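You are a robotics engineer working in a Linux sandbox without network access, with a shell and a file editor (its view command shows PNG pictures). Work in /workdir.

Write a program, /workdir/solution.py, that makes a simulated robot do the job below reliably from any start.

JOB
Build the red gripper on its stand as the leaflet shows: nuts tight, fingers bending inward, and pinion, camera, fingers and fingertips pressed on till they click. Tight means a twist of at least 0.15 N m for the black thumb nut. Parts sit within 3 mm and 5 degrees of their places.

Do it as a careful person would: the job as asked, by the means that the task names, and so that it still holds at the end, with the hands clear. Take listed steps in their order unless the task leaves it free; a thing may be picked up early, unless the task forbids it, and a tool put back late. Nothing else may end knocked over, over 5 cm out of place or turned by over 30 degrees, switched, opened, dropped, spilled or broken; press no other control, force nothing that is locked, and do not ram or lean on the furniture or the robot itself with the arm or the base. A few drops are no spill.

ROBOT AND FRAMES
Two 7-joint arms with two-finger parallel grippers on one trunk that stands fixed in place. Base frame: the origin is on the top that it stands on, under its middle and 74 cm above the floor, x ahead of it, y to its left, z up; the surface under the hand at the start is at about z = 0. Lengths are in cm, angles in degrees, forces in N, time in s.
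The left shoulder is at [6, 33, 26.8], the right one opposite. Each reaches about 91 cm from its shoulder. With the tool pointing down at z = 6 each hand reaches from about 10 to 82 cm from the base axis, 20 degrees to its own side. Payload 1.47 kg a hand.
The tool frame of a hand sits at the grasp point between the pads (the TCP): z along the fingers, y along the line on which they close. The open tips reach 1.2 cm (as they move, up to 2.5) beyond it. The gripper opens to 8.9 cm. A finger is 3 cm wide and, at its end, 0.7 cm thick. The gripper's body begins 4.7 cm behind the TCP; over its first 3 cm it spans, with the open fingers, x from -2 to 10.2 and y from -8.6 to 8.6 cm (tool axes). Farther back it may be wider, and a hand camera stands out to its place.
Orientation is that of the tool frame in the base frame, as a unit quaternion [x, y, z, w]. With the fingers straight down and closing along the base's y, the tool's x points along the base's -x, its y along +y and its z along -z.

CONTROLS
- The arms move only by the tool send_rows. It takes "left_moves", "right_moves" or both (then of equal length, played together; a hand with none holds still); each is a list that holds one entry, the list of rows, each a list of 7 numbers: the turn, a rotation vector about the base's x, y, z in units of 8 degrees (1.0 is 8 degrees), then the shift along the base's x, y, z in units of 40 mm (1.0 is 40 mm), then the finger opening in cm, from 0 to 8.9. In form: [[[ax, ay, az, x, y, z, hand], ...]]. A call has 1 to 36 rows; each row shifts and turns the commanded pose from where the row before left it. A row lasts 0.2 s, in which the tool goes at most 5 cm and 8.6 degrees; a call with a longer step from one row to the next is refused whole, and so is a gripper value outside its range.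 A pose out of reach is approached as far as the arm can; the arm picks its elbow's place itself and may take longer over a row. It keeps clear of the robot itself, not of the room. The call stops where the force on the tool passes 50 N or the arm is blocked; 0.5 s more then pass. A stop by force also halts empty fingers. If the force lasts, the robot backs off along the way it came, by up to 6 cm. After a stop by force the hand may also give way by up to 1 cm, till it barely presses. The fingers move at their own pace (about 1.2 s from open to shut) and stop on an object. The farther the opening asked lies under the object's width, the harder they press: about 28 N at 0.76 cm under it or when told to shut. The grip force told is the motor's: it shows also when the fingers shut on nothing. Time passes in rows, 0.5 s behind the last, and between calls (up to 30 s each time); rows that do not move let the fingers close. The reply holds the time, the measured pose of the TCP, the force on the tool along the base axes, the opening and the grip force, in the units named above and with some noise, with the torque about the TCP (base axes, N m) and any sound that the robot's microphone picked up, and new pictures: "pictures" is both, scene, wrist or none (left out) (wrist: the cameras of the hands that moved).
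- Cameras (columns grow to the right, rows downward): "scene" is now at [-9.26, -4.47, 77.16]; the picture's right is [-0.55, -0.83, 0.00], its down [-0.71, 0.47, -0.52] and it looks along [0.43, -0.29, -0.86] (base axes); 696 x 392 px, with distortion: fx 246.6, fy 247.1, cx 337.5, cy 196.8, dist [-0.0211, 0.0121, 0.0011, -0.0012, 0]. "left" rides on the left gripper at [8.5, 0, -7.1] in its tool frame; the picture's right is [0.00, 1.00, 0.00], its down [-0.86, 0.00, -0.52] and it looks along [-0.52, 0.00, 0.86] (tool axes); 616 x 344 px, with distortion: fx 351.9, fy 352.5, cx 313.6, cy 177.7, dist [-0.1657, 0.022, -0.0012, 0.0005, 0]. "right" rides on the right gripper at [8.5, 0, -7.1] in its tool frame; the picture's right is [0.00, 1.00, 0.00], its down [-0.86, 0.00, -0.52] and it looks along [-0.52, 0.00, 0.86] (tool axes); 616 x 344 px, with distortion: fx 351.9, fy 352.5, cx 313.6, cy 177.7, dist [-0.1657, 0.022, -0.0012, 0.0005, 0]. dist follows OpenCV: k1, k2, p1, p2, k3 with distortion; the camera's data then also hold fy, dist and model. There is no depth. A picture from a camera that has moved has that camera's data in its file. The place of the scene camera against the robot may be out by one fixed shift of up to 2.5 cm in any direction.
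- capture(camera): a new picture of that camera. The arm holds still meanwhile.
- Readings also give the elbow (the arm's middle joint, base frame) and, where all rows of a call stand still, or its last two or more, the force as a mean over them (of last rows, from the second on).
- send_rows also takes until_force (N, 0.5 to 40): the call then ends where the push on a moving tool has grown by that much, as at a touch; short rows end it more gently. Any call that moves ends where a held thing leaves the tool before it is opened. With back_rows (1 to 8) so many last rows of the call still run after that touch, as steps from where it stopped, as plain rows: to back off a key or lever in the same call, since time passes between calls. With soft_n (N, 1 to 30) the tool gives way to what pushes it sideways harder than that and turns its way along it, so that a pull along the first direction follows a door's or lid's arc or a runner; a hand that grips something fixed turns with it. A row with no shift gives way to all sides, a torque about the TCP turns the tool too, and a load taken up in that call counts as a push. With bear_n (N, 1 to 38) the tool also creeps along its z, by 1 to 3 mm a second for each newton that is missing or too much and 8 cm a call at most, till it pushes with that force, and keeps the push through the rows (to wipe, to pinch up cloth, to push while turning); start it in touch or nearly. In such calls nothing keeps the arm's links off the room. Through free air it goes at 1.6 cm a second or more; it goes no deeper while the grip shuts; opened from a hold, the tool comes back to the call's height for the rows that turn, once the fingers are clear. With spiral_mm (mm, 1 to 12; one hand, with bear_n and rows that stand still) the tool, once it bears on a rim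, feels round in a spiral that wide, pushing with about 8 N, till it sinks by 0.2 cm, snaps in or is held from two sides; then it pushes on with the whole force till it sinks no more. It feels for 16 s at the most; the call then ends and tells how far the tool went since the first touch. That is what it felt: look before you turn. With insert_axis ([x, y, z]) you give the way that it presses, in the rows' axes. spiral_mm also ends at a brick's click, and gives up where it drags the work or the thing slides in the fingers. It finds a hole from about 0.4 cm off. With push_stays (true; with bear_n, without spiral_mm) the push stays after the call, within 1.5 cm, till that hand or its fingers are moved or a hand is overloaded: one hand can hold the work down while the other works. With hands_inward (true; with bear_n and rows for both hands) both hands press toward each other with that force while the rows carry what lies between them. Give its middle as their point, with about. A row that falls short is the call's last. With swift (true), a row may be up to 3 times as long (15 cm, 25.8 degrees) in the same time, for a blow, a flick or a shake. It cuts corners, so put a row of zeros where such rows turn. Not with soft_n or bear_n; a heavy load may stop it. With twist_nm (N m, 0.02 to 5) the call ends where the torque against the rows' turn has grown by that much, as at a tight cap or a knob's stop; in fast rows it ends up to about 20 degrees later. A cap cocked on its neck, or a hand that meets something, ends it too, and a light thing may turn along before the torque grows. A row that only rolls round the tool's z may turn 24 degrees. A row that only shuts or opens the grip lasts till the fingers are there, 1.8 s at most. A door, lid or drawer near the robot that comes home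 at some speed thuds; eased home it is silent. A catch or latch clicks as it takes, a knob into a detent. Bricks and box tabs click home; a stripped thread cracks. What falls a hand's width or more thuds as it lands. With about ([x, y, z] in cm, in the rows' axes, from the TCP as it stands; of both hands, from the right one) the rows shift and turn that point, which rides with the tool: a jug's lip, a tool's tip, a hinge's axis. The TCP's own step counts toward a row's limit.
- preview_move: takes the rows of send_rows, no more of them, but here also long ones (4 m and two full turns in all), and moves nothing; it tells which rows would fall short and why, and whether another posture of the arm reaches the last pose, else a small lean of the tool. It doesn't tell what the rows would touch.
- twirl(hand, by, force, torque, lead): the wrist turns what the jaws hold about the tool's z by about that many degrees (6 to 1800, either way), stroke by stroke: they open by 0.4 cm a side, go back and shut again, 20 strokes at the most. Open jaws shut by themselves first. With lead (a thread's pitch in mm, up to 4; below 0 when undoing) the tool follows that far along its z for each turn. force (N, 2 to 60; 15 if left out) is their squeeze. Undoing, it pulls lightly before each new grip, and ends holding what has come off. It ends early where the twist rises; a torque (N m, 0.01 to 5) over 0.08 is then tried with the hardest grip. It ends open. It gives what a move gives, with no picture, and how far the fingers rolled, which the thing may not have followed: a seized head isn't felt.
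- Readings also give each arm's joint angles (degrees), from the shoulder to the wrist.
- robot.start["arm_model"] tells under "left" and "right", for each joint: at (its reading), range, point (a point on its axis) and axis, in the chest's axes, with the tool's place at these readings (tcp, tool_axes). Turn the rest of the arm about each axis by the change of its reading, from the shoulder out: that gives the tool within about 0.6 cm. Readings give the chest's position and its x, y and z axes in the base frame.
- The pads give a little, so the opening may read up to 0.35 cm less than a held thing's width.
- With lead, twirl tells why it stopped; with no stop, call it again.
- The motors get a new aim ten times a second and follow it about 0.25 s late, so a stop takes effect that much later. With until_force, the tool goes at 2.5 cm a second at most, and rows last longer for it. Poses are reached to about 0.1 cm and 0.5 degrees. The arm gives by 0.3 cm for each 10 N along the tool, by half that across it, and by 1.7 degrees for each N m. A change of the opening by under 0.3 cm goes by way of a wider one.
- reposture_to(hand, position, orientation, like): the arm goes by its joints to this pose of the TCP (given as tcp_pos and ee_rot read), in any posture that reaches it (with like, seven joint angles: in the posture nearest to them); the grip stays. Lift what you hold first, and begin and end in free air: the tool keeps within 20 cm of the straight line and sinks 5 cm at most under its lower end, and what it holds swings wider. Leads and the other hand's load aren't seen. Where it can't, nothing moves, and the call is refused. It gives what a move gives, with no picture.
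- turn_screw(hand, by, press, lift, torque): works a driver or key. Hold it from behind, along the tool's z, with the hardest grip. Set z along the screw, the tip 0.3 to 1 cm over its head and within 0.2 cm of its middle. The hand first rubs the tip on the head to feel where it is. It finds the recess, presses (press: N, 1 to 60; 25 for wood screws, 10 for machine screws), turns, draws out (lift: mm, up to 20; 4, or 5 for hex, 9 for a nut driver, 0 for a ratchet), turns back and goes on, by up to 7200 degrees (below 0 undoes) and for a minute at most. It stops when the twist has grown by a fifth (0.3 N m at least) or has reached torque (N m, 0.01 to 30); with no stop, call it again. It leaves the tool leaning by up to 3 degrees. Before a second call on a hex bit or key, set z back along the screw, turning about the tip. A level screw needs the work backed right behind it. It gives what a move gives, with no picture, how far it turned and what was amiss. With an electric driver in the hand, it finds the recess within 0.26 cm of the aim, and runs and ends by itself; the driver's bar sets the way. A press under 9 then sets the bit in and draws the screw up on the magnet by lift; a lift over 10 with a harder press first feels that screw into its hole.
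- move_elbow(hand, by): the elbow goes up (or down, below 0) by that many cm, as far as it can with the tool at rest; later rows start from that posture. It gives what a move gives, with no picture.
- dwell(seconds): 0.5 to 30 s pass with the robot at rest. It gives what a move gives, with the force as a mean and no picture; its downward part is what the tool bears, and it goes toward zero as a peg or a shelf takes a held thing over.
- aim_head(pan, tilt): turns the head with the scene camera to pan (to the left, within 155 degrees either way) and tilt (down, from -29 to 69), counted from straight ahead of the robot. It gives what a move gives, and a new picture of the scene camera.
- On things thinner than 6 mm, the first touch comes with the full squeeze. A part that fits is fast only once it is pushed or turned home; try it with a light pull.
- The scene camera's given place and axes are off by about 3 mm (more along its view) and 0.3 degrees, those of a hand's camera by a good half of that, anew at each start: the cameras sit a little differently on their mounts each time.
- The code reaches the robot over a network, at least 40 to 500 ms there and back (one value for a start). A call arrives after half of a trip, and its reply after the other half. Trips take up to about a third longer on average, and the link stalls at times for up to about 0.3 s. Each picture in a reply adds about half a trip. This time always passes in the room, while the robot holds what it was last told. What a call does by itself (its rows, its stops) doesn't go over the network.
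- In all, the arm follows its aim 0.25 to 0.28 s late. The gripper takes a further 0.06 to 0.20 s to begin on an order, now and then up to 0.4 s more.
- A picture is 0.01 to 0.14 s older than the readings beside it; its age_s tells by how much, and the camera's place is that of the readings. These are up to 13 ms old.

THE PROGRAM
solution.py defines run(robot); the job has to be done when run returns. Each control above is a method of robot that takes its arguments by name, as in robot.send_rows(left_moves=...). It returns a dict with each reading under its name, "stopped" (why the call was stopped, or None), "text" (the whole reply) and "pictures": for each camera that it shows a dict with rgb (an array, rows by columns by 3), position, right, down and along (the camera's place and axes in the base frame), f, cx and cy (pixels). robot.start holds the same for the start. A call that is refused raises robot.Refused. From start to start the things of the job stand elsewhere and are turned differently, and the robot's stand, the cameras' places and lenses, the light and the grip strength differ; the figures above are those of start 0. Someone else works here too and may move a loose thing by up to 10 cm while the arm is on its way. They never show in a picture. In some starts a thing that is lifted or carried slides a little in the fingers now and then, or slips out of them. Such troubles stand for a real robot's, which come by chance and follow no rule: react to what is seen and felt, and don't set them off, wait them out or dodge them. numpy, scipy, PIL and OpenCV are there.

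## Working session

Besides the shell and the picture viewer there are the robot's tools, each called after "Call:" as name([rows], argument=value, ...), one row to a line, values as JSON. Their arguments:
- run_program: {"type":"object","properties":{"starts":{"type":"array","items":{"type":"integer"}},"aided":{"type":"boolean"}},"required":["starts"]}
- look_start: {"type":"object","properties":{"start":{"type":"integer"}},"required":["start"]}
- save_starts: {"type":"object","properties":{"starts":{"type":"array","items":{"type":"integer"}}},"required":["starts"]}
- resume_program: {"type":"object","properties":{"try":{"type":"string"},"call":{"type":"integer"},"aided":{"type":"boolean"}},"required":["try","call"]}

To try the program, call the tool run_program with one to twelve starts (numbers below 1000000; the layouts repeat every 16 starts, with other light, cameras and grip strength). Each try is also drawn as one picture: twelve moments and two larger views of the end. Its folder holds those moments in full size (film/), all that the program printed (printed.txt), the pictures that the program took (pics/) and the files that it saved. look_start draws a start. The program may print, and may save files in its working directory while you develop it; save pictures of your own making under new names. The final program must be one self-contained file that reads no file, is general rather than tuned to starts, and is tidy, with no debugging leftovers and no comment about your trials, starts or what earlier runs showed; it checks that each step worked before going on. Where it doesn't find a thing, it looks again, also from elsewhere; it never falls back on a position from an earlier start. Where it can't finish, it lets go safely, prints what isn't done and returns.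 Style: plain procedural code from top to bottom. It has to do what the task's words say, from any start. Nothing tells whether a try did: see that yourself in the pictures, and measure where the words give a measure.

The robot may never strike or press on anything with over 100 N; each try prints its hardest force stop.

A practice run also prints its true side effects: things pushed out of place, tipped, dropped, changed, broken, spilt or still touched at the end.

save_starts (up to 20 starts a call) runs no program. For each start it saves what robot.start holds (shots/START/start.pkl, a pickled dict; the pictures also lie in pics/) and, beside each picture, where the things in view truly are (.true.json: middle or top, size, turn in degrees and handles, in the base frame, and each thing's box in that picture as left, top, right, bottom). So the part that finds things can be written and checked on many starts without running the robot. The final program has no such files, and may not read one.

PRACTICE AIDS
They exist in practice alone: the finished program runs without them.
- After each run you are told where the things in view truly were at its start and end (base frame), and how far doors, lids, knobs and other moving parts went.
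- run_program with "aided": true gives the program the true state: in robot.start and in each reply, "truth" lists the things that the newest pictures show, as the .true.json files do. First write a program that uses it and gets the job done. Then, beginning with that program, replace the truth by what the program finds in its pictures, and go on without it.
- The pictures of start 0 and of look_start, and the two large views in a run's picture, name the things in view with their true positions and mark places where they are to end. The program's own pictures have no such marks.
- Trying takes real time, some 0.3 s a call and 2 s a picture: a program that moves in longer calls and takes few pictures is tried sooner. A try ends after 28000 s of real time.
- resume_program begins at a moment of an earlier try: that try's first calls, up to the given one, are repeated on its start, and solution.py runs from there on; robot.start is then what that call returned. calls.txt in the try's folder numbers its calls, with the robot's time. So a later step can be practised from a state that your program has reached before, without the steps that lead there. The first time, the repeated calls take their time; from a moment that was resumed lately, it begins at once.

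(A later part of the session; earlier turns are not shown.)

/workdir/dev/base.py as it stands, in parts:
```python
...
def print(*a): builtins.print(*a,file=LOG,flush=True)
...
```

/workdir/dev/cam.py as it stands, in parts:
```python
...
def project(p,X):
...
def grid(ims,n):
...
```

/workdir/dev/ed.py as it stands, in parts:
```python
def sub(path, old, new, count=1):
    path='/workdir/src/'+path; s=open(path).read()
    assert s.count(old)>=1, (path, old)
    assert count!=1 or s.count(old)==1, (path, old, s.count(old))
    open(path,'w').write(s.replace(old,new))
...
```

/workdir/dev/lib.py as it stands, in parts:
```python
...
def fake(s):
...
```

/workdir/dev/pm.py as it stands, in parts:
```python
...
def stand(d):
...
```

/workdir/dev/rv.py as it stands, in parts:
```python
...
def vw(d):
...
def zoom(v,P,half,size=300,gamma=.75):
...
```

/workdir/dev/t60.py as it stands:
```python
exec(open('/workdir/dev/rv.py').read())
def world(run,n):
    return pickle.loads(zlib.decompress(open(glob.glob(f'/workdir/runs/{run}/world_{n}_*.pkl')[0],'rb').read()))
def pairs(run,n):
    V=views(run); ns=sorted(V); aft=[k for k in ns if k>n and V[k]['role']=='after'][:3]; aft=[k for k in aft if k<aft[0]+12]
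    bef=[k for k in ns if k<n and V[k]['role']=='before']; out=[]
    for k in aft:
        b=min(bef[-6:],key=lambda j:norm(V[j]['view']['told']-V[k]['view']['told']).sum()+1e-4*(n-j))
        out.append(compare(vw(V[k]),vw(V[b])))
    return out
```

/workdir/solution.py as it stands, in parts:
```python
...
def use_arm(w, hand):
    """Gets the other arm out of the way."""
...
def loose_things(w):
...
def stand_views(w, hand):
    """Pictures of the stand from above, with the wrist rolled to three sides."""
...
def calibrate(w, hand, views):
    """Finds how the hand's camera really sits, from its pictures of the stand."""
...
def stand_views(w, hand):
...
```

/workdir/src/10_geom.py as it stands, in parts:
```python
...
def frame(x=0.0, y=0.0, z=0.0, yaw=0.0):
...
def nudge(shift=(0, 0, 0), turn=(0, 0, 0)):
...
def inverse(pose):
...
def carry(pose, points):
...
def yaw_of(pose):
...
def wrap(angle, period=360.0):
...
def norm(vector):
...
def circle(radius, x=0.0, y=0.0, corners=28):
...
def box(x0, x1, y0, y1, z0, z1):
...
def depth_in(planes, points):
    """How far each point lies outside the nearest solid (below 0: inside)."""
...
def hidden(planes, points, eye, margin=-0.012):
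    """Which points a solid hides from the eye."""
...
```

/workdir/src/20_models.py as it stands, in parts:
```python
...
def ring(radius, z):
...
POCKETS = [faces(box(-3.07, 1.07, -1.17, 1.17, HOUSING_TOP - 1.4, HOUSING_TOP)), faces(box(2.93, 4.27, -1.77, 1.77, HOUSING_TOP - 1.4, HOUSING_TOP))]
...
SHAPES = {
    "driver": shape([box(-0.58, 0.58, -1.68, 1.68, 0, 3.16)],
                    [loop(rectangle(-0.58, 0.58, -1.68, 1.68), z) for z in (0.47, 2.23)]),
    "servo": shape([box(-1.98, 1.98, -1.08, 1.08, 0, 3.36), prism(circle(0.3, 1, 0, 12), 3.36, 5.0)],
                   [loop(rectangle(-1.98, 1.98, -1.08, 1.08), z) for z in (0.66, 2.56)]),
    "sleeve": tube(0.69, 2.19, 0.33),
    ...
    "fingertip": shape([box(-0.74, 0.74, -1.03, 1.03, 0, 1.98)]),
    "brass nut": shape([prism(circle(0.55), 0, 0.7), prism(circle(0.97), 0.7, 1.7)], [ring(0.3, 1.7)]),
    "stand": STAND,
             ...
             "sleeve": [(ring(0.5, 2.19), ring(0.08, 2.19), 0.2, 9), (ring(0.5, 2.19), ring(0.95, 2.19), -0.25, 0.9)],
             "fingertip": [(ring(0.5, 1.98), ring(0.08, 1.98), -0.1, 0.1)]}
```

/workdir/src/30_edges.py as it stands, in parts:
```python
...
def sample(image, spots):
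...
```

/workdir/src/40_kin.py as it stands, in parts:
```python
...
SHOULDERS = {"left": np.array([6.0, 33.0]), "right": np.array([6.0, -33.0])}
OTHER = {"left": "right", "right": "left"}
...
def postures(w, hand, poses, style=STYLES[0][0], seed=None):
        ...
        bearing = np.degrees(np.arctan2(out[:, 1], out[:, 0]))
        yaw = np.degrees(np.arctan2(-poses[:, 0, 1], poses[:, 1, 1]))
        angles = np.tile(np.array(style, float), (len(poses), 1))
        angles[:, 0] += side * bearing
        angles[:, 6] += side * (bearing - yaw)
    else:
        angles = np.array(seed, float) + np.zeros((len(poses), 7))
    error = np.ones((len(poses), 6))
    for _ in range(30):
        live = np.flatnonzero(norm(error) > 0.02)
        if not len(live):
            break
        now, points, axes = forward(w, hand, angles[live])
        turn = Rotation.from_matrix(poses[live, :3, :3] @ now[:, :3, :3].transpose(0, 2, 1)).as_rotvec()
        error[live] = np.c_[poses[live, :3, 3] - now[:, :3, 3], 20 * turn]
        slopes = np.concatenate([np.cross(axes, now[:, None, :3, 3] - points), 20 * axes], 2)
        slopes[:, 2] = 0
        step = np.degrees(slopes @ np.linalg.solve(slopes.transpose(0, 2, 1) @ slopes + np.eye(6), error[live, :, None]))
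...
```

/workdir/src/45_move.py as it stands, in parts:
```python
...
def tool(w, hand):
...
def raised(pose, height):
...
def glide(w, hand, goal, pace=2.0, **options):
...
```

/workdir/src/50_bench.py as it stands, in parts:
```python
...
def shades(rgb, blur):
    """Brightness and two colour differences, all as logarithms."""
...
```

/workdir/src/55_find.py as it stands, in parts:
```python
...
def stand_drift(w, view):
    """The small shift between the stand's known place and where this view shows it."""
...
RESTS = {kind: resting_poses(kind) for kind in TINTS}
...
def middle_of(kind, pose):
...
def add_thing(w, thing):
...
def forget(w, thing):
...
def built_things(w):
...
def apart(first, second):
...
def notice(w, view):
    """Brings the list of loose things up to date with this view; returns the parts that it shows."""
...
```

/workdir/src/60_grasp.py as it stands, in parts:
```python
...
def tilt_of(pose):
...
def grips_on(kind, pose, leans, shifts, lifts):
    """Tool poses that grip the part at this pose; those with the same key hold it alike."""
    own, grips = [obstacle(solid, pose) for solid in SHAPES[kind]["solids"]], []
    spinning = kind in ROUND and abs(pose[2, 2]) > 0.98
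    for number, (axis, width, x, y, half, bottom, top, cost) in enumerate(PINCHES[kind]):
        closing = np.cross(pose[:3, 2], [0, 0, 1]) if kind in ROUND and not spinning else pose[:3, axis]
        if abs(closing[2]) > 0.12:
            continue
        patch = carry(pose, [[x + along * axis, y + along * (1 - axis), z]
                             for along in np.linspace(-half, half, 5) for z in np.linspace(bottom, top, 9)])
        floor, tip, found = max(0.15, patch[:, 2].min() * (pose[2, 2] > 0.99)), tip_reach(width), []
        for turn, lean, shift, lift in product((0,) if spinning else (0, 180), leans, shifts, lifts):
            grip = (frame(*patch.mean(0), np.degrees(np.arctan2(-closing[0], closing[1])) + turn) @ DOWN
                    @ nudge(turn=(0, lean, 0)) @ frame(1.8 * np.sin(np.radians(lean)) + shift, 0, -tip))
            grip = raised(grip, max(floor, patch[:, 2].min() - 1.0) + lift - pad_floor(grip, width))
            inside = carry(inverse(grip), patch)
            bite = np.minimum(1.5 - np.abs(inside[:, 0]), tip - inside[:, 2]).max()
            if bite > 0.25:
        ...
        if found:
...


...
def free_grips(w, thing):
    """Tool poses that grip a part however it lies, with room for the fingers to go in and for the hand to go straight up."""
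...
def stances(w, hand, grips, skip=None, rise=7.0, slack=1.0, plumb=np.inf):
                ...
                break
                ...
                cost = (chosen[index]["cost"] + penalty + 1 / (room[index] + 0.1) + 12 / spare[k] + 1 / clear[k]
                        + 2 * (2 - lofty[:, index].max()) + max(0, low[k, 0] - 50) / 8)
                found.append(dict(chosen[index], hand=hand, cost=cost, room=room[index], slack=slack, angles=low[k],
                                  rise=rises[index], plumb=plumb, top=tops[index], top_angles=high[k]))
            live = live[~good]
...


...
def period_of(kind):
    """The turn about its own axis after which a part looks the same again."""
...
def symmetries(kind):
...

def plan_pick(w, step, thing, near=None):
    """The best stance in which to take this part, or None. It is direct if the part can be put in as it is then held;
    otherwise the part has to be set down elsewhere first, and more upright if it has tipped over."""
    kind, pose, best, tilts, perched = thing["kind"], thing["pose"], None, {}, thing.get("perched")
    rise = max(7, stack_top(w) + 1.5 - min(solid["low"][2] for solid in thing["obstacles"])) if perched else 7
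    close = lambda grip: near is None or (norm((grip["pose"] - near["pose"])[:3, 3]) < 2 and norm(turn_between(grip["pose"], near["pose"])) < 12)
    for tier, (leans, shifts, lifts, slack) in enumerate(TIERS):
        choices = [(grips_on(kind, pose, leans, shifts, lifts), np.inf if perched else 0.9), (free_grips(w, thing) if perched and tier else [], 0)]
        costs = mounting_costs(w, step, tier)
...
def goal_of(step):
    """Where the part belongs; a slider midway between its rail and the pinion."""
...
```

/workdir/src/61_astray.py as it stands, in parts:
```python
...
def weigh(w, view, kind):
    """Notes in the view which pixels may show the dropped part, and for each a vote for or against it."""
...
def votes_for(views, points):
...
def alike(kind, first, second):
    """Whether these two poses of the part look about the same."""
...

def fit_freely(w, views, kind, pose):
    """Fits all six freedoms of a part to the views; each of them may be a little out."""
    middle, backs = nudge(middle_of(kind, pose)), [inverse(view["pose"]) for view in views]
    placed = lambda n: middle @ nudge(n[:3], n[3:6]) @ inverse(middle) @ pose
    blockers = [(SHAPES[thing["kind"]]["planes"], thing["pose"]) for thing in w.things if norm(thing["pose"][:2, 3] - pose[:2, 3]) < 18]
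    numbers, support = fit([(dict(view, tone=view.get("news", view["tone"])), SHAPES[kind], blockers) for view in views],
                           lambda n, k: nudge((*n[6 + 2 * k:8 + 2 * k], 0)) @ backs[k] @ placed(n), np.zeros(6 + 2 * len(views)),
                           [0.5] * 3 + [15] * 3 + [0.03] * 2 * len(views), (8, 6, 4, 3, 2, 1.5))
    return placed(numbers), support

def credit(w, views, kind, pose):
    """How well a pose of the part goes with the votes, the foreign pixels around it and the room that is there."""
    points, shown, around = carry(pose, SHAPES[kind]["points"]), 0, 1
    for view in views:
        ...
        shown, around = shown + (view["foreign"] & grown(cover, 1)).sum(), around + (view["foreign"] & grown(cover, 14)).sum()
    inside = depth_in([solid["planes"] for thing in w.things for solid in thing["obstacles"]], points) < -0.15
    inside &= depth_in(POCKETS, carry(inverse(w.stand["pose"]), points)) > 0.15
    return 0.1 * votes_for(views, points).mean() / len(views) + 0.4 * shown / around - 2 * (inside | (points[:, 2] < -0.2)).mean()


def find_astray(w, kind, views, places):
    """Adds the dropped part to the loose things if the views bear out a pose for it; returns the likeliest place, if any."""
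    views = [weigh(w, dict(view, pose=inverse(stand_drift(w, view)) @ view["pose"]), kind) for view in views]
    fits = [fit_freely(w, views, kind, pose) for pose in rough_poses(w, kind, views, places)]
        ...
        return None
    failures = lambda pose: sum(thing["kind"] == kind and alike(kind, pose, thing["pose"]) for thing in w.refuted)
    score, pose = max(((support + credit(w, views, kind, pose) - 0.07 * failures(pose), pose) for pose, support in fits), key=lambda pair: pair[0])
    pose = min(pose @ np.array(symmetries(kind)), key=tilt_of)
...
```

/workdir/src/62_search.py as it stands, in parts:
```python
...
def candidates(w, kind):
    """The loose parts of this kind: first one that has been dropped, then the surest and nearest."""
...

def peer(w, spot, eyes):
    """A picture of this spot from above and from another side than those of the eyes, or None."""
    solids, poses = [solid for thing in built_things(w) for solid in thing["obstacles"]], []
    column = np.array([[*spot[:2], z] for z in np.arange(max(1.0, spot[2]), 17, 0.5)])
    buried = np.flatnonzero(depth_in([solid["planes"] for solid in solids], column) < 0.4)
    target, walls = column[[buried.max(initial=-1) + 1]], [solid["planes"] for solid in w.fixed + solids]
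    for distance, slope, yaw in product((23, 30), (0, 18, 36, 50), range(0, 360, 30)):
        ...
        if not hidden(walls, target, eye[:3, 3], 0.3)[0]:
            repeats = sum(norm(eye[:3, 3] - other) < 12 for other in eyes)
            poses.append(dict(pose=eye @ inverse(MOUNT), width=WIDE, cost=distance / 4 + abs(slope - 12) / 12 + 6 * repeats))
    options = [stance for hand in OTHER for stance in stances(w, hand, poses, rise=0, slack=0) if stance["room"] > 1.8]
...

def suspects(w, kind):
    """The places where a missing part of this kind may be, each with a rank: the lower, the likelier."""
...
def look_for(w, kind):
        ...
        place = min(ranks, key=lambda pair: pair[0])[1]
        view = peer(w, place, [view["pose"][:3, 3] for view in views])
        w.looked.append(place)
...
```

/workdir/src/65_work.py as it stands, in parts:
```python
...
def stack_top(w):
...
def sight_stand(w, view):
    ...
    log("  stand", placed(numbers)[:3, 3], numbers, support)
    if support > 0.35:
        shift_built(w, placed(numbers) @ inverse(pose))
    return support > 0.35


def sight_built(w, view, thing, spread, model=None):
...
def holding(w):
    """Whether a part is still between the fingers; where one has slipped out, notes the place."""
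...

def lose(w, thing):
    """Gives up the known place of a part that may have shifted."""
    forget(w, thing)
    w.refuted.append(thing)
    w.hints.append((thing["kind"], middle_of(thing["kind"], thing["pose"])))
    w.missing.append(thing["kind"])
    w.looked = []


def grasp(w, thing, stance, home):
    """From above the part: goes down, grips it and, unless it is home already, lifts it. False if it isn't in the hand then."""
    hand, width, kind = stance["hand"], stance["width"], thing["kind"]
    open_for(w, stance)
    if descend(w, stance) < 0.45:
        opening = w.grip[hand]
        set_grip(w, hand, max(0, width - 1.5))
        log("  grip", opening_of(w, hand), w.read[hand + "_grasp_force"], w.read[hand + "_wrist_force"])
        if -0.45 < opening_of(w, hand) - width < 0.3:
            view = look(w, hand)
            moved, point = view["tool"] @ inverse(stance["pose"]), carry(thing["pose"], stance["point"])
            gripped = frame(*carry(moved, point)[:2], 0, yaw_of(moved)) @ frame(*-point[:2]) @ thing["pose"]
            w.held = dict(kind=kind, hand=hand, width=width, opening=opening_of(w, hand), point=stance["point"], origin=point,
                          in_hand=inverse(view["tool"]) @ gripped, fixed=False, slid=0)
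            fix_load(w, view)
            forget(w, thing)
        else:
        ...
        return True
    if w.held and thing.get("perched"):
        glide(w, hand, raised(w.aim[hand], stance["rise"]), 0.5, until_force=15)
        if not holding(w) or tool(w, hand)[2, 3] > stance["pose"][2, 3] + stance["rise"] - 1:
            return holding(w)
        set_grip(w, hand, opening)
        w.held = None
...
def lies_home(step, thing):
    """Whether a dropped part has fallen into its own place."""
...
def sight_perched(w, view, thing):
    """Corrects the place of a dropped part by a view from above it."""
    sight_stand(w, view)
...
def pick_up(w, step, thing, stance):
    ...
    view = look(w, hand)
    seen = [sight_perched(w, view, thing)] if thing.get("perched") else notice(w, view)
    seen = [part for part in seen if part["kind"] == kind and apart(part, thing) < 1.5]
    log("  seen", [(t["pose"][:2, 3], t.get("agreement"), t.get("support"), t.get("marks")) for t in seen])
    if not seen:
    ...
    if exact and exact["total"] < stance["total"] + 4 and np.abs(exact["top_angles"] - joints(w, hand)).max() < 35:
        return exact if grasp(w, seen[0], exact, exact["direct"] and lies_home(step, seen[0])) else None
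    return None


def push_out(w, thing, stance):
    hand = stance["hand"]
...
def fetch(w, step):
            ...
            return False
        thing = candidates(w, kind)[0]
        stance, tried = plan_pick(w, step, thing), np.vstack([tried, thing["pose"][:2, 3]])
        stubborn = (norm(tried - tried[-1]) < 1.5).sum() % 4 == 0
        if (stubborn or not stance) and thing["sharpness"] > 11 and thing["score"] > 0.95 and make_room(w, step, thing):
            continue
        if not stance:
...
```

View /workdir/v/a.png

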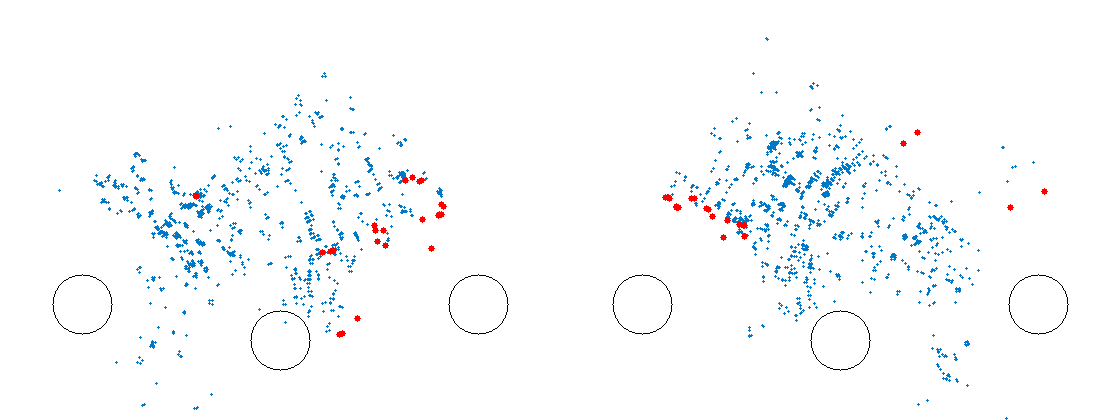

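```bash
cd /workdir; sed -n '/^def circle/,/^def /p;/^def loop/,/^def /p;/^def hidden/,/^def /p;/^def sample/,/^def /p' src/*.py | grep -v "^$" | head -40; cat > /tmp/e8.py <<'EOF'
exec(open('/workdir/dev/ed.py').read())
sub('20_models.py', '''             "fingertip": [(ring(0.5, 1.98), ring(0.08, 1.98), -0.1, 0.1)]}''',
'''             "fingertip": [(ring(0.5, 1.98), ring(0.08, 1.98), -0.1, 0.1)]}
# What tells a part's ends apart: a face's normal, two sets of points on it, and the weights of their difference in shade.
END_MARKS = {"fingertip": [((0, 0, -1), ring(1, 0)[::3] * [0.6, 0.88, 1], ring(1, 0) * [0.2, 0.45, 1], (3, 0, 0))],
             "camera": [((0, 0, 1), ring(0.47, 1.53), ring(0.85, 1.53), (2, 0, 0))],
             "driver": [((side, 0, 0), *[np.linspace([0.58 * side, -1.5, z], [0.58 * side, 1.5, z], 9) for z in (1.85, 2.65)], (0, 0, 4))
                        for side in (1, -1)]}''')
sub('60_grasp.py', 'abs(pose[2, 2]) > 0.98', 'abs(pose[2, 2]) > 0.995')
sub('60_grasp.py', '''                        + 2 * (2 - lofty[:, index].max()) + max(0, low[k, 0] - 50) / 8)
''', '''                        + 2 * (2 - lofty[:, index].max()) + max(0, low[k, 0] - 50) / 8
                        + 1.5 * max(0, 25 - norm(carry(poses[index], [0, 0, -25])[:2] - SHOULDERS[OTHER[hand]])))
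''')
A='61_astray.py'
sub(A, '''def fit_freely(w, views, kind, pose):
    """Fits all six freedoms of a part to the views; each of them may be a little out."""
''', '''def fit_freely(w, views, kind, pose, tilt=15):
    """Fits a part's place, yaw and tilt to the views; each of them may be a little out."""
''')
sub(A, '[0.5] * 3 + [15] * 3 + [0.03]', '[0.5, 0.5, 0.5, tilt, tilt, 15] + [0.03]')
sub(A, '''def credit(w, views, kind, pose):
    """How well a pose of the part goes with the votes, the foreign pixels around it and the room that is there."""
''', '''def buried(w, kind, pose, skip=None):
    """The share of the part that would be inside other things or the bench."""
    points = carry(pose, SHAPES[kind]["points"])
    inside = depth_in([solid["planes"] for thing in w.things if thing is not skip for solid in thing["obstacles"]], points) < -0.15
    inside &= depth_in(POCKETS, carry(inverse(w.stand["pose"]), points)) > 0.15
    return (inside | (points[:, 2] < -0.2)).mean()


def credit(w, views, kind, pose):
    """How well a pose of the part goes with the votes, the foreign pixels around it and the room that is there."""
''')
sub(A, '''    inside = depth_in([solid["planes"] for thing in w.things for solid in thing["obstacles"]], points) < -0.15
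    inside &= depth_in(POCKETS, carry(inverse(w.stand["pose"]), points)) > 0.15
    return 0.1 * votes_for(views, points).mean() / len(views) + 0.4 * shown / around - 2 * (inside | (points[:, 2] < -0.2)).mean()
''', '''    failures = sum(thing["kind"] == kind and apart(thing, dict(kind=kind, pose=pose)) < 2 for thing in w.refuted)
    return 0.1 * votes_for(views, points).mean() / len(views) + 0.4 * shown / around - 2 * buried(w, kind, pose) - 0.15 * failures


def steadied(w, view):
    """The view, shifted so that it shows the stand in its known place."""
    return dict(view, pose=inverse(stand_drift(w, view)) @ view["pose"])
''')
sub(A, 'weigh(w, dict(view, pose=inverse(stand_drift(w, view)) @ view["pose"]), kind)', 'weigh(w, steadied(w, view), kind)')
sub(A, '''    failures = lambda pose: sum(thing["kind"] == kind and alike(kind, pose, thing["pose"]) for thing in w.refuted)
''', '')
sub(A, ' - 0.07 * failures(pose)', '')
s=open('/workdir/src/'+A).read()
s+='''

def look_alikes(kind, pose):
    """The pose, and those others in which the part would fill about the same box."""
    middle, size, poses = nudge(middle_of(kind, np.eye(4))), np.ptp(SHAPES[kind]["corners"], axis=0), [pose]
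    for turn in Rotation.create_group("O"):
        other = pose @ middle @ nudge(turn=turn.as_rotvec(degrees=True)) @ inverse(middle)
        if np.abs(np.abs(turn.apply(size)) - size).max() < 0.3 and not any(alike(kind, other, known) for known in poses):
            poses.append(other)
    return poses


def settled(kind, pose):
    """The nearest pose in which the part would lie still on something level; on the bench, if that is near."""
    up = max((RESTS[kind] @ np.array(symmetries(kind))[:, None]).reshape(-1, 4, 4)[:, 2, :3], key=lambda up: up @ pose[2, :3])
    middle, turn = nudge(middle_of(kind, pose)), Rotation.align_vectors([[0, 0, 1]], [pose[:3, :3] @ up])[0]
    pose = middle @ nudge(turn=turn.as_rotvec(degrees=True)) @ inverse(middle) @ pose
    bottom = carry(pose, SHAPES[kind]["corners"])[:, 2].min()
    return raised(pose, -bottom * (bottom < 0.6))


def end_marks(w, views, kind, pose):
    """Above 0 where the views show the marks of the part's ends as this pose has them, below 0 where they don't."""
    walls, found = [solid["planes"] for thing in built_things(w) for solid in thing["obstacles"]], 0
    for view, (normal, first, second, weights) in product(views, END_MARKS.get(kind, ())):
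        points, eye = carry(pose, np.vstack([first, second])), view["pose"][:3, 3]
        if (eye - points[0]) @ pose[:3, :3] @ normal > 0.3 * norm(eye - points[0]) and not hidden(walls, points, eye, 0.2).any():
            shade = sample(view["shades"], project(view, points))
            found += np.clip((shade[:len(first)].mean(0) - shade[len(first):].mean(0)) @ weights - 0.4, -0.4, 0.6)
    return found


def likeliest_pose(w, views, thing, home):
    """How a dropped part lies, of all the ways that look alike and, if it is near there, its own place; and how sure that is."""
    kind, fits = thing["kind"], []
    views = [dict(steadied(w, view), shades=shades(view["rgb"], 0.6)) for view in views]
    turn = yaw_of(thing["pose"]) - yaw_of(home)
    homes = [home @ frame(z=height, yaw=turn - wrap(turn, period_of(kind))) for height in (0, 0.6, 1.2)]
    for pose in look_alikes(kind, thing["pose"]) + homes * int(apart(thing, dict(kind=kind, pose=home)) < 1.5):
        free = fit_freely(w, views, kind, pose, thing)
        level = fit_freely(w, views, kind, settled(kind, free[0]), thing, 1e-3)
        fits += [free, (level[0], level[1] + 0.04 + 0.02 * (tilt_of(level[0]) < 1))]
    scores = [support + 0.08 * end_marks(w, views, kind, pose) - 2 * buried(w, kind, pose, thing) for pose, support in fits]
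    log("  likeliest", kind, [(round(tilt_of(pose)), round(support, 2), round(score, 2)) for (pose, support), score in zip(fits, scores)])
    return min(fits[np.argmax(scores)][0] @ np.array(symmetries(kind)), key=tilt_of), max(scores)
'''
s=s.replace('def fit_freely(w, views, kind, pose, tilt=15)','def fit_freely(w, views, kind, pose, skip=None, tilt=15)')
s=s.replace('''for thing in w.things if norm(thing["pose"][:2, 3] - pose[:2, 3]) < 18]''','''for thing in w.things
                if thing is not skip and norm(thing["pose"][:2, 3] - pose[:2, 3]) < 18]''')
open('/workdir/src/'+A,'w').write(s)
S='62_search.py'
sub(S, '''def peer(w, spot, eyes):
    """A picture of this spot from above and from another side than those of the eyes, or None."""
''', '''def peer(w, spot, views, slant=12):
    """A picture of this spot from above, at about this slant and from another side than the views, or None."""
''')
sub(S, '''    buried = np.flatnonzero(''', '''    inside = np.flatnonzero(''')
sub(S, 'buried.max(initial', 'inside.max(initial')
sub(S, 'norm(eye[:3, 3] - other) < 12 for other in eyes)', 'norm(eye[:3, 3] - view["pose"][:3, 3]) < 8 + slant / 3 for view in views)')
sub(S, 'abs(slope - 12) / 12', 'abs(slope - slant) / 12')
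sub(S, 'view = peer(w, place, [view["pose"][:3, 3] for view in views])', 'view = peer(w, place, views)')
sub(S, '''def suspects(w, kind):''', '''def lose(w, thing):
    """Gives up the known place of a part that may have shifted, or that was taken for something else."""
    forget(w, thing)
    w.refuted.append(thing)
    w.hints.append((thing["kind"], middle_of(thing["kind"], thing["pose"])))
    w.missing.append(thing["kind"])
    w.looked = []


def inspect(w, step, thing):
    """Looks at a part that may have been dropped from all sides, to settle how it lies."""
    views = []
    for _ in range(4):
        views += filter(None, [peer(w, middle_of(thing["kind"], thing["pose"]), views, 46)])
    thing["inspected"] = True
    if len(views) > 1:
        pose, score = likeliest_pose(w, views, thing, goal_of(step))
        log("  inspected", thing["kind"], middle_of(thing["kind"], pose), pose[:3, 2], score, len(views))
        if score < 0.42:
            return lose(w, thing)
        thing.update(pose=pose, merit=9, sharpness=12, perched=True)
        add_thing(w, thing)


def suspects(w, kind):''')
w=open('/workdir/src/'+W).read()
a=w.index('def lose(w, thing):'); b=w.index('def grasp(w, thing')
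w=w[:a]+w[b:]
open('/workdir/src/'+W,'w').write(w)
sub(W, '''    if w.held and thing.get("perched"):
        glide(w, hand, raised(w.aim[hand], stance["rise"]), 0.5, until_force=15)
        if not holding(w) or tool(w, hand)[2, 3] > stance["pose"][2, 3] + stance["rise"] - 1:
            return holding(w)
''', '''    if w.held and on_stand(w, thing):
        glide(w, hand, raised(w.aim[hand], stance["rise"]), 0.5, until_force=15)
        if not holding(w) or not w.read["stopped"]:
            return holding(w)
''')
sub(W, '''    """Corrects the place of a dropped part by a view from above it."""''', '''    """Corrects the place of a dropped part by a view from above it; False if the view doesn't bear it out."""''')
sub(W, '''    if support > 0.35:
        thing["pose"] = pose
    return add_thing(w, thing)
''', '''    if support > 0.35:
        thing["pose"] = pose
        add_thing(w, thing)
    return support > 0.25
''')
sub(W, '''    seen = [sight_perched(w, view, thing)] if thing.get("perched") else notice(w, view)
    seen = [part for part in seen if part["kind"] == kind and apart(part, thing) < 1.5]
''', '''    if thing.get("perched") and not sight_perched(w, view, thing):
        w.shunned.append((hand, stance["top_angles"]))
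        return lose(w, thing)
    seen = [thing] if thing.get("perched") else [part for part in notice(w, view) if part["kind"] == kind and apart(part, thing) < 1.5]
''')
sub(W, '''        return exact if grasp(w, seen[0], exact, exact["direct"] and lies_home(step, seen[0])) else None
    return None
''', '''        return exact if grasp(w, seen[0], exact, exact["direct"] and lies_home(step, seen[0])) else None
    if norm(seen[0]["pose"] - thing["pose"]).max() < 0.2:
        w.shunned.append((hand, stance["top_angles"]))
    return None
''')
sub(W, '''    for _ in range(30):
        if w.missing''', '''    for _ in range(50):
        if w.missing''')
sub(W, '''        thing = candidates(w, kind)[0]
''', '''        thing = candidates(w, kind)[0]
        if kind in w.dropped and not thing.get("inspected") and (thing.get("perched") or kind in END_MARKS or tilt_of(thing["pose"]) > 8):
            inspect(w, step, thing)
            continue
''')
sub('60_grasp.py', '''def plan_pick(w, step, thing, near=None):''', '''def on_stand(w, thing):
    """Whether a dropped part lies on the stand or leans against it, so that it has to be lifted straight up."""
    corners = carry(thing["pose"], SHAPES[thing["kind"]]["corners"])
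    return thing.get("perched") and (corners[:, 2].min() > 0.4 or depth_in([solid["planes"] for solid in w.stand["obstacles"]], corners).min() < 1)


def plan_pick(w, step, thing, near=None):''')
sub('60_grasp.py', '''    kind, pose, best, tilts, perched = thing["kind"], thing["pose"], None, {}, thing.get("perched")
    rise = max(7, stack_top(w) + 1.5 - min(solid["low"][2] for solid in thing["obstacles"])) if perched else 7
''', '''    kind, pose, best, tilts, high = thing["kind"], thing["pose"], None, {}, on_stand(w, thing)
    rise = max(7, stack_top(w) + 1.5 - min(solid["low"][2] for solid in thing["obstacles"])) if high else 7
''')
sub('60_grasp.py', '''np.inf if perched else 0.9), (free_grips(w, thing) if perched and tier else [], 0)]''', '''np.inf if high else 0.9), (free_grips(w, thing) if thing.get("perched") and tier else [], 0)]''')
EOF
python3 /tmp/e8.py
cat > /tmp/t.py <<'EOF'
exec(open('/workdir/dev/t60.py').read())
log=lambda *a: print(*a)
for run in ('027_start0','027_start2'):
    V=views(run); L=[l for l in open(f'/workdir/runs/{run}/log.txt') if 'guess' in l]
    for l in L:
        n=int(l.split()[1][1:]); ns=[k for k in sorted(V) if k>n][:7:2]; d=V[ns[0]]
        w=fake(0); w.things=[]; w.fixed=[]; w.refuted=[]
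        for k,p,b in d['things']: add_thing(w,dict(kind=k,pose=p,built=b))
        w.stand=[t for t in w.things if t['kind']=='stand'][0]; th=w.things[-1]
        t=time.time(); p,s=likeliest_pose(w,[vw(V[k]) for k in ns],th,frame(99)); print(run,n,th['kind'],p[:3,2],middle_of(th['kind'],p),s,time.time()-t)
EOF
python3 /tmp/t.py 2>&1 | sed 's/np.float64//g'
```

```text
def circle(radius, x=0.0, y=0.0, corners=28):
    angle = np.arange(corners) * 2 * np.pi / corners
    return np.c_[x + radius * np.cos(angle), y + radius * np.sin(angle)]
def loop(outline, z):
def loop(outline, z):
    return np.c_[outline, np.full(len(outline), z)]
def prism(outline, z0, z1, top=None):
def hidden(planes, points, eye, margin=-0.012):
    """Which points a solid hides from the eye."""
    blocked = np.zeros(len(points), bool)
    for p in planes:
        near = points @ p[:, :3].T + p[:, 3] - margin
        far = p[:, :3] @ eye + p[:, 3] - margin
        share = near / np.where(np.abs(near - far) < 1e-9, 1e-9, near - far)
        enter = np.where(near > 0, np.where(far > 0, 2.0, share), 0.0).max(1)
        leave = np.where((near <= 0) & (far > 0), share, 1.0).min(1)
        blocked |= enter < leave
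    return blocked
def seen_edges(model, eye):
def sample(image, spots):
    spots = np.asarray(spots, np.float32)
    flat = spots.reshape(-1, spots.shape[-2], 2)
    values = cv2.remap(image, flat[..., 0], flat[..., 1], cv2.INTER_LINEAR, borderMode=cv2.BORDER_REPLICATE)
    return values.reshape(spots.shape[:-1] + image.shape[2:])
def in_picture(view, spots, border=3):
  likeliest fingertip [(1, (0.7), (0.7)), (0, (0.77), (0.77)), (179, (0.7), (0.9)), (180, (0.75), (0.94)), (89, (0.64), (0.67)), (90, (0.68), (0.71)), (91, (0.64), (0.66)), (90, (0.68), (0.7))]
027_start0 59 fingertip [ 0. -0. -1.] [ 31.554 -67.095   0.977] 0.9392646431955742 0.7148149013519287
  likeliest fingertip [(91, (0.78), (0.79)), (90, (0.8), (0.82)), (89, (0.78), (0.79)), (90, (0.8), (0.82)), (178, (0.73), (0.66)), (180, (0.75), (0.66)), (2, (0.73), (0.73)), (0, (0.77), (0.77))]
027_start0 96 fingertip [0.991 0.13  0.   ] [  5.871 -56.433   1.073] 0.8162794730392823 0.5376558303833008
  likeliest camera [(180, (0.89), (0.89)), (180, (0.93), (0.93)), (0, (0.64), (0.51)), (0, (0.7), (0.57))]
027_start0 133 camera [-0. -0. -1.] [ 13.935 -80.443   0.721] 0.9347207966535321 0.37105822563171387
  likeliest fingertip [(180, (0.73), (0.92)), (180, (0.77), (0.96)), (0, (0.73), (0.73)), (0, (0.79), (0.79)), (90, (0.64), (0.65)), (90, (0.69), (0.68)), (90, (0.64), (0.65)), (90, (0.68), (0.69))]
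027_start2 60 fingertip [ 0.  0. -1.] [12.787 59.406  1.024] 0.9586775784644106 0.4335644245147705
  likeliest fingertip [(180, (0.66), (0.58)), (180, (0.7), (0.62)), (0, (0.66), (0.66)), (0, (0.72), (0.72)), (91, (0.66), (0.7)), (90, (0.69), (0.73)), (89, (0.66), (0.65)), (90, (0.69), (0.7))]
027_start2 102 fingertip [ 1.     0.027 -0.   ] [30.2   36.034  0.992] 0.7276701999699106 0.48425960540771484
  likeliest camera [(179, (0.82), (0.82)), (180, (0.86), (0.86)), (0, (0.72), (0.91)), (0, (0.78), (0.97))]
027_start2 143 camera [0. 0. 1.] [ 2.04  68.914  0.823] 0.9698030895309846 0.3700535297393799
```

```bash
cd /workdir; cat > /tmp/t.py <<'EOF'
exec(open('/workdir/dev/t60.py').read())
ims=[]
for run,n in (('027_start0',96),('027_start2',102)):
    V=views(run); ns=[k for k in sorted(V) if k>n][:7]; d=V[ns[0]]
    w=fake(0); w.things=[]; w.fixed=[]; w.refuted=[]
    for k,p,b in d['things']: add_thing(w,dict(kind=k,pose=p,built=b))
    w.stand=[t for t in w.things if t['kind']=='stand'][0]; th=w.things[-1]; kind=th['kind']
    vs=[dict(vw(V[k]),shades=shades(vw(V[k])['rgb'],.6)) for k in ns]
    normal,first,second,wt=END_MARKS[kind][0]
    for pose in look_alikes(kind,th['pose']):
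        pose=fit_freely(w,vs,kind,settled(kind,pose),th,1e-3)[0]; print(run,pose[:3,2])
        for k,v in zip(ns,vs):
            e=v['pose'][:3,3]-pose[:3,3]; c=e@pose[:3,:3]@normal/norm(e)
            if c>.3:
                a,b=[sample(v['shades'],project(v,carry(pose,P)))[:,0] for P in (first,second)]
                print('   ',k,round(c,2),a.round(2),np.median(b).round(2),b.min().round(2),b.max().round(2))
                im,M=zoom(v,middle_of(kind,pose),2,200,.5)
                for q in project(v,carry(pose,np.vstack([first,second])))@M[:,:2].T+M[:,2]: cv2.circle(im,tuple(map(int,q)),1,(0,0,255))
                ims.append(im)
cv2.imwrite('/workdir/v/a.png',grid(ims,7))
EOF
python3 /tmp/t.py 2>&1 | sed 's/np.float64//g'
```

```text
027_start0 [-0.99  -0.138 -0.   ]
    104 0.43 [3.25 3.29 3.54 3.42] 2.58 2.45 2.96
    106 0.74 [3.1  3.28 3.07 2.95] 2.5 2.29 2.68
    110 0.58 [3.86 3.45 3.27 3.27] 2.68 2.5 2.82
    116 0.32 [4.9 4.9 4.9 4.9] 4.9 4.9 4.9
027_start0 [0.99  0.138 0.   ]
    98 0.74 [3.43 3.56 3.39 3.58] 3.43 3.34 3.51
    100 0.58 [3.31 3.78 4.13 3.45] 3.33 3.27 3.39
027_start0 [ 0.  0. -1.]
    98 0.61 [4.09 4.11 4.08 4.26] 4.09 3.93 4.1
    100 0.61 [3.92 3.83 3.98 3.96] 3.93 3.75 3.95
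    102 0.61 [3.79 3.86 3.92 3.82] 3.83 3.71 3.84
    104 0.61 [3.98 4.28 4.03 3.98] 4.02 3.98 4.04
    106 0.61 [4.07 4.33 4.05 4.01] 4.07 4.05 4.08
    110 0.61 [4.33 4.62 4.18 4.15] 4.19 4.14 4.2
    116 0.31 [4.9 4.9 4.9 4.9] 4.9 4.9 4.9
027_start0 [-0. -0.  1.]
027_start2 [-0. -0. -1.]
    105 0.61 [3.95 3.86 4.1  3.96] 3.95 3.94 3.97
    109 0.61 [3.84 3.8  4.05 3.85] 3.84 3.83 3.86
    111 0.61 [4.03 4.05 4.06 3.98] 4.02 4.01 4.03
    113 0.61 [4.05 4.09 4.03 4.01] 4.07 4.06 4.08
    115 0.61 [4.55 4.59 4.17 4.2 ] 4.21 4.2 4.22
    117 0.61 [4.32 4.14 4.11 4.12] 4.15 4.14 4.17
    126 0.83 [3.95 3.87 3.9  3.94] 3.93 3.91 3.94
027_start2 [0. 0. 1.]
027_start2 [ 1.     0.029 -0.   ]
    105 0.53 [3.17 3.93 3.48 3.36] 3.15 3.04 3.22
027_start2 [-1.    -0.028  0.   ]
    111 0.5 [3.19 3.44 3.29 3.75] 3.21 3.1 3.34
    113 0.75 [3.09 3.31 3.07 3.72] 3.09 2.9 3.3
    115 0.53 [3.3  3.77 3.2  3.07] 3.25 3.12 3.37
    126 0.42 [3.14 3.39 3.12 3.21] 3.13 2.94 3.2
```

View /workdir/v/a.png

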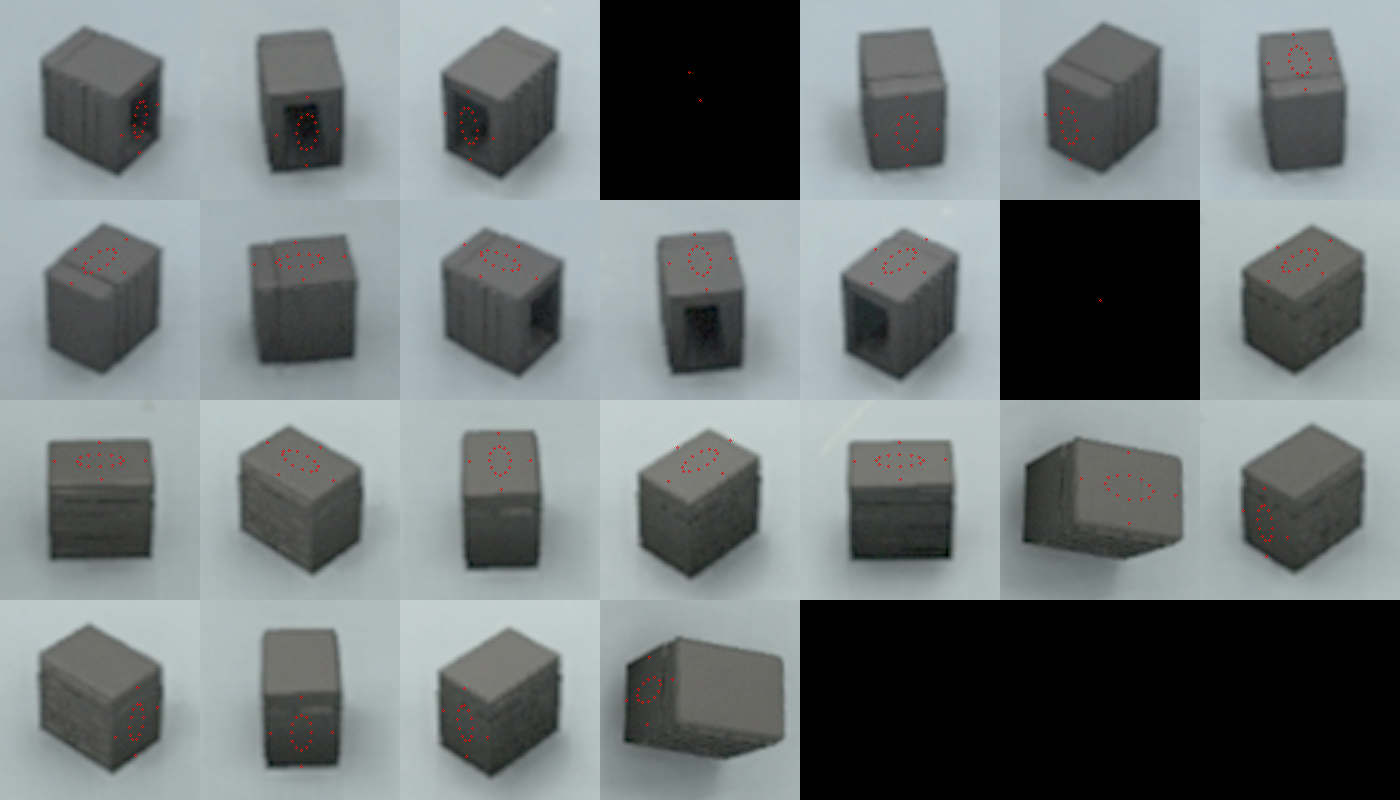

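```bash
cd /workdir; cat > /tmp/e9.py <<'EOF'
exec(open('/workdir/dev/ed.py').read())
sub('20_models.py','(3, 0, 0))]','(2, 0, 0))]')
sub('61_astray.py','''            shade = sample(view["shades"], project(view, points))
            found += np.clip((shade[:len(first)].mean(0) - shade[len(first):].mean(0)) @ weights - 0.4, -0.4, 0.6)
''','''            shade = sample(view["shades"], project(view, points)) @ weights
            found += np.clip(np.quantile(shade[:len(first)], 0.25) - np.median(shade[len(first):]) - 0.4, -0.4, 0.6)
''')
EOF
python3 /tmp/e9.py; cat > dev/exp_ins.py <<'EOF'
def build(w, steps):
    done = set()
    for hand in OTHER:
        use_arm(w, hand); calibrate(w, hand, stand_views(w, hand))
    places = [(t['kind'], t['score'], middle_of(t['kind'], t['pose'])) for t in loose_things(w)]
    places = [p for k, p in enumerate(places) if p[1] < 1.0 or p[0] not in [q[0] for q in places[:k]]]
    places += [('lump', 0, (l['high'] + l['low']) / [2, 2, 4]) for l in w.clutter if norm(l['high'] - l['low']) < 11][:5]
    for kind, score, place in sorted(places, key=lambda p: p[2][1]):
        vs = []
        for _ in range(4): vs += filter(None, [peer(w, place, vs, 46)])
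        log('SEEN', kind, score, place, len(vs))
    raise SystemExit
EOF
python3 dev/build.py dev; cat dev/exp_ins.py >> solution.py
```

```text
(no output)
```

Call:
run_program(starts=[2,10], aided=true)

```text
start 2: the program ran to its end; ended at 403 s after 201 calls; force stops 0; side effects: none; picture: runs/028_start2/film.png
truly, at the start (base frame, cm): servo motor middle [41.0, 7.0, 2.5], turned -159.0 degrees; motor driver middle [53.9, 37.5, 1.6], turned -63.0 degrees; spacer sleeve middle [24.4, 21.8, 1.1], turned -92.0 degrees; spacer sleeve middle [19.4, 11.1, 1.1], turned -27.0 degrees; spacer sleeve middle [15.2, 24.3, 1.1], turned 101.0 degrees; spacer sleeve middle [29.6, 25.2, 1.1], turned 125.0 degrees; guide deck middle [40.5, 21.8, 0.8], turned -79.0 degrees; slotted cover middle [36.1, -6.4, 0.7], turned -70.0 degrees; toothed slider middle [20.9, 34.0, 1.6], turned -60.0 degrees; toothed slider middle [15.4, 1.9, 1.6], turned -150.0 degrees; black thumb nut middle [14.4, 8.7, 1.0], turned 172.0 degrees; black thumb nut middle [31.2, -22.2, 1.0], turned 93.0 degrees; black thumb nut middle [24.3, -17.3, 1.0], turned -20.0 degrees; black thumb nut middle [22.9, -4.8, 1.0], turned 102.0 degrees; brass pinion middle [32.3, 44.5, 0.5], turned -173.0 degrees; gripper finger middle [10.0, -12.7, 2.9], turned -160.0 degrees
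truly, at the end (base frame, cm): servo motor middle [41.0, 7.0, 2.5], turned -159.0 degrees; motor driver middle [53.9, 37.5, 1.6], turned -63.0 degrees; spacer sleeve middle [24.4, 21.8, 1.1], turned -92.0 degrees; spacer sleeve middle [19.4, 11.1, 1.1], turned -27.0 degrees; spacer sleeve middle [15.2, 24.3, 1.1], turned 101.0 degrees; spacer sleeve middle [29.6, 25.2, 1.1], turned 125.0 degrees; guide deck middle [40.5, 21.8, 0.8], turned -79.0 degrees; slotted cover middle [36.1, -6.4, 0.7], turned -70.0 degrees; toothed slider middle [20.9, 34.0, 1.6], turned -60.0 degrees; toothed slider middle [15.4, 1.9, 1.6], turned -150.0 degrees; black thumb nut middle [14.4, 8.7, 1.0], turned 172.0 degrees; black thumb nut middle [31.2, -22.2, 1.0], turned 93.0 degrees; black thumb nut middle [24.3, -17.3, 1.0], turned -20.0 degrees; black thumb nut middle [22.9, -4.8, 1.0], turned 102.0 degrees; brass pinion middle [32.3, 44.5, 0.5], turned -173.0 degrees; gripper finger middle [10.0, -12.7, 2.9], turned -160.0 degrees

start 10: the program ran to its end; ended at 498 s after 213 calls; force stops 0; side effects: none; picture: runs/028_start10/film.png
truly, at the start (base frame, cm): servo motor middle [20.4, 32.6, 2.5], turned -127.0 degrees; motor driver middle [24.1, 25.3, 1.6], turned -11.0 degrees; spacer sleeve middle [44.9, 25.4, 1.1], turned -33.0 degrees; spacer sleeve middle [40.5, 2.9, 1.1], turned 111.0 degrees; spacer sleeve middle [22.3, 18.7, 1.1], turned 101.0 degrees; spacer sleeve middle [53.3, 42.9, 1.1], turned -148.0 degrees; guide deck middle [32.2, 40.0, 0.8], turned -14.0 degrees; slotted cover middle [26.0, -1.4, 0.7], turned -79.0 degrees; toothed slider middle [49.7, 18.4, 1.6], turned -107.0 degrees; toothed slider middle [9.2, -6.6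, 1.6], turned -21.0 degrees; black thumb nut middle [28.6, -18.7, 1.0], turned -141.0 degrees; black thumb nut middle [2.2, -12.0, 1.0], turned 77.0 degrees; black thumb nut middle [0.7, 20.2, 1.0], turned 19.0 degrees; black thumb nut middle [34.1, 11.0, 1.0], turned 1.0 degrees; brass pinion middle [52.6, 27.5, 0.5], turned -56.0 degrees; gripper finger middle [17.6, 13.8, 2.9], turned 26.0 degrees
truly, at the end (base frame, cm): servo motor middle [20.4, 32.6, 2.5], turned -127.0 degrees; motor driver middle [24.1, 25.3, 1.6], turned -11.0 degrees; spacer sleeve middle [44.9, 25.4, 1.1], turned -33.0 degrees; spacer sleeve middle [40.5, 2.9, 1.1], turned 111.0 degrees; spacer sleeve middle [22.3, 18.7, 1.1], turned 101.0 degrees; spacer sleeve middle [53.3, 42.9, 1.1], turned -148.0 degrees; guide deck middle [32.2, 40.0, 0.8], turned -14.0 degrees; slotted cover middle [26.0, -1.4, 0.7], turned -79.0 degrees; toothed slider middle [49.7, 18.4, 1.6], turned -107.0 degrees; toothed slider middle [9.2, -6.6, 1.6], turned -21.0 degrees; black thumb nut middle [28.6, -18.7, 1.0], turned -141.0 degrees; black thumb nut middle [2.2, -12.0, 1.0], turned 77.0 degrees; black thumb nut middle [0.7, 20.2, 1.0], turned 19.0 degrees; black thumb nut middle [34.1, 11.0, 1.0], turned 1.0 degrees; brass pinion middle [52.6, 27.5, 0.5], turned -56.0 degrees; gripper finger middle [17.6, 13.8, 2.9], turned 26.0 degrees
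```

```bash
cd /workdir; grep -hE "Trace|Error" runs/028_start*/log.txt | cut -c1-300; cat > dev/t61.py <<'EOF'
exec(open('/workdir/dev/t60.py').read())
ims=[]; K=['driver','servo','sleeve','pinion','nut','camera','fingertip','finger','slider']
for run in ('028_start2','028_start10'):
    V=views(run)
    for l in [l for l in open(f'/workdir/runs/{run}/log.txt') if 'SEEN' in l]:
        n=int(l.split()[1][1:]); P=np.array(l[l.index('[')+1:l.index(']')].split(),float); name=l.split('SEEN ')[1].split('[')[0]; c=int(l.split()[-1])
        if c<2: continue
        ns=[k for k in sorted(V) if k<=n][-c:]; d=V[ns[0]]; vs=[vw(V[k]) for k in ns]
        w=fake(0); w.things=[]; w.fixed=[]; w.refuted=[]; own=None
        for k,p,b in d['things']:
            if b or norm(middle_of(k,p)-P)>0.5: add_thing(w,dict(kind=k,pose=p,built=b))
            else: own=(k,p)
        w.stand=[t for t in w.things if t['kind']=='stand'][0]; out=[]
        if own and own[0]!='brass nut':
            p,s=likeliest_pose(w,vs,dict(kind=own[0],pose=own[1]),frame(99)); out.append(f'OWN {s:.2f} t{tilt_of(p):.0f} |')
        for kind in K:
            if own and (kind==own[0] or own[0] in('deck','cover')): continue
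            seeds=[frame(*P[:2],0,y)@frame(*-middle_of(kind,r)[:2])@r for r in RESTS[kind][:3] for y in range(0,180,45)]
            p0=max((fit_freely(w,vs[:2],kind,s,None,1e-3) for s in seeds),key=lambda q:q[1])[0]
            p,s=likeliest_pose(w,vs,dict(kind=kind,pose=p0),frame(99))
            if s>.38: out.append(f'{kind} {s:.2f} t{tilt_of(p):.0f}')
        print(len(ims),name,*out,flush=True)
        im=zoom(vs[0],P,3,130,.6)[0]; cv2.putText(im,str(len(ims)),(2,12),0,.45,(0,0,255),1); ims.append(im)
cv2.imwrite('/workdir/v/a.png',grid(ims,10))
EOF
timeout 570 python3 dev/t61.py
```

```text
0 fingertip 1.280  OWN 0.84 t0 | nut 0.42 t90 camera 0.42 t127
1 cover 1.271  OWN 0.96 t0 |
2 nut 1.282  OWN 0.88 t0 | pinion 0.48 t0 camera 0.43 t124 fingertip 0.54 t90
3 slider 1.227  OWN 0.85 t0 | driver 0.47 t0 pinion 0.42 t90
4 servo 1.121  OWN 0.68 t0 |
5 sleeve 1.317  OWN 0.83 t0 | pinion 0.44 t90 nut 0.38 t88 camera 0.39 t90
6 finger 1.210  OWN 0.70 t0 | sleeve 0.43 t90 fingertip 0.52 t0
7 deck 1.135  OWN 0.81 t0 |
8 camera 1.318  OWN 0.93 t0 | sleeve 0.42 t90 pinion 0.47 t0 nut 0.46 t180 fingertip 0.39 t90
9 brass nut 1.263  sleeve 0.48 t90 pinion 0.69 t0 nut 0.40 t90 camera 0.62 t180 fingertip 0.39 t0
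10 fingertip 0.886  OWN -0.32 t0 | sleeve 0.40 t90 pinion 0.40 t90 nut 0.45 t90 camera 0.40 t124
11 lump 0  fingertip 0.39 t90
12 driver 1.018  OWN 0.26 t0 | sleeve 0.44 t90 pinion 0.48 t90 nut 0.45 t62 camera 0.39 t90
13 lump 0 
14 lump 0  sleeve 0.46 t90 pinion 0.46 t90 nut 0.46 t62
15 lump 0  pinion 0.74 t0
16 lump 0  sleeve 0.39 t90 pinion 0.75 t0 camera 0.41 t180
17 nut 1.314  OWN 0.41 t90 | pinion 0.40 t0 camera 0.44 t124 fingertip 0.38 t0
18 cover 1.340  OWN 0.79 t0 |
19 lump 0 
20 lump 0  driver 0.56 t85 sleeve 0.39 t0 pinion 0.46 t89 camera 0.47 t90
21 sleeve 1.293  OWN 0.77 t0 | nut 0.38 t90
22 finger 1.156  OWN 0.67 t0 | driver 0.38 t0 nut 0.39 t90 fingertip 0.57 t0
23 fingertip 1.333  OWN 0.76 t0 | sleeve 0.63 t89 pinion 0.39 t90
24 slider 1.318  OWN 0.32 t0 |
25 camera 1.444  OWN 1.02 t0 | sleeve 0.49 t90 pinion 0.44 t0 nut 0.50 t180 fingertip 0.38 t90
26 pinion 1.566  OWN 0.71 t0 | sleeve 0.47 t90 nut 0.42 t90
27 servo 1.199  OWN 0.73 t0 | driver 0.46 t180
28 deck 1.243  OWN 0.86 t0 |
29 lump 0 
30 lump 0 
31 lump 0 
32 brass nut 1.369  pinion 0.49 t0 nut 0.86 t0 camera 0.49 t90 fingertip 0.45 t180
33 fingertip 0.921  OWN 0.45 t90 | nut 0.43 t90 camera 0.46 t124
34 driver 1.093  OWN 0.21 t0 | sleeve 0.46 t90 pinion 0.47 t90 nut 0.47 t62 camera 0.48 t134
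```

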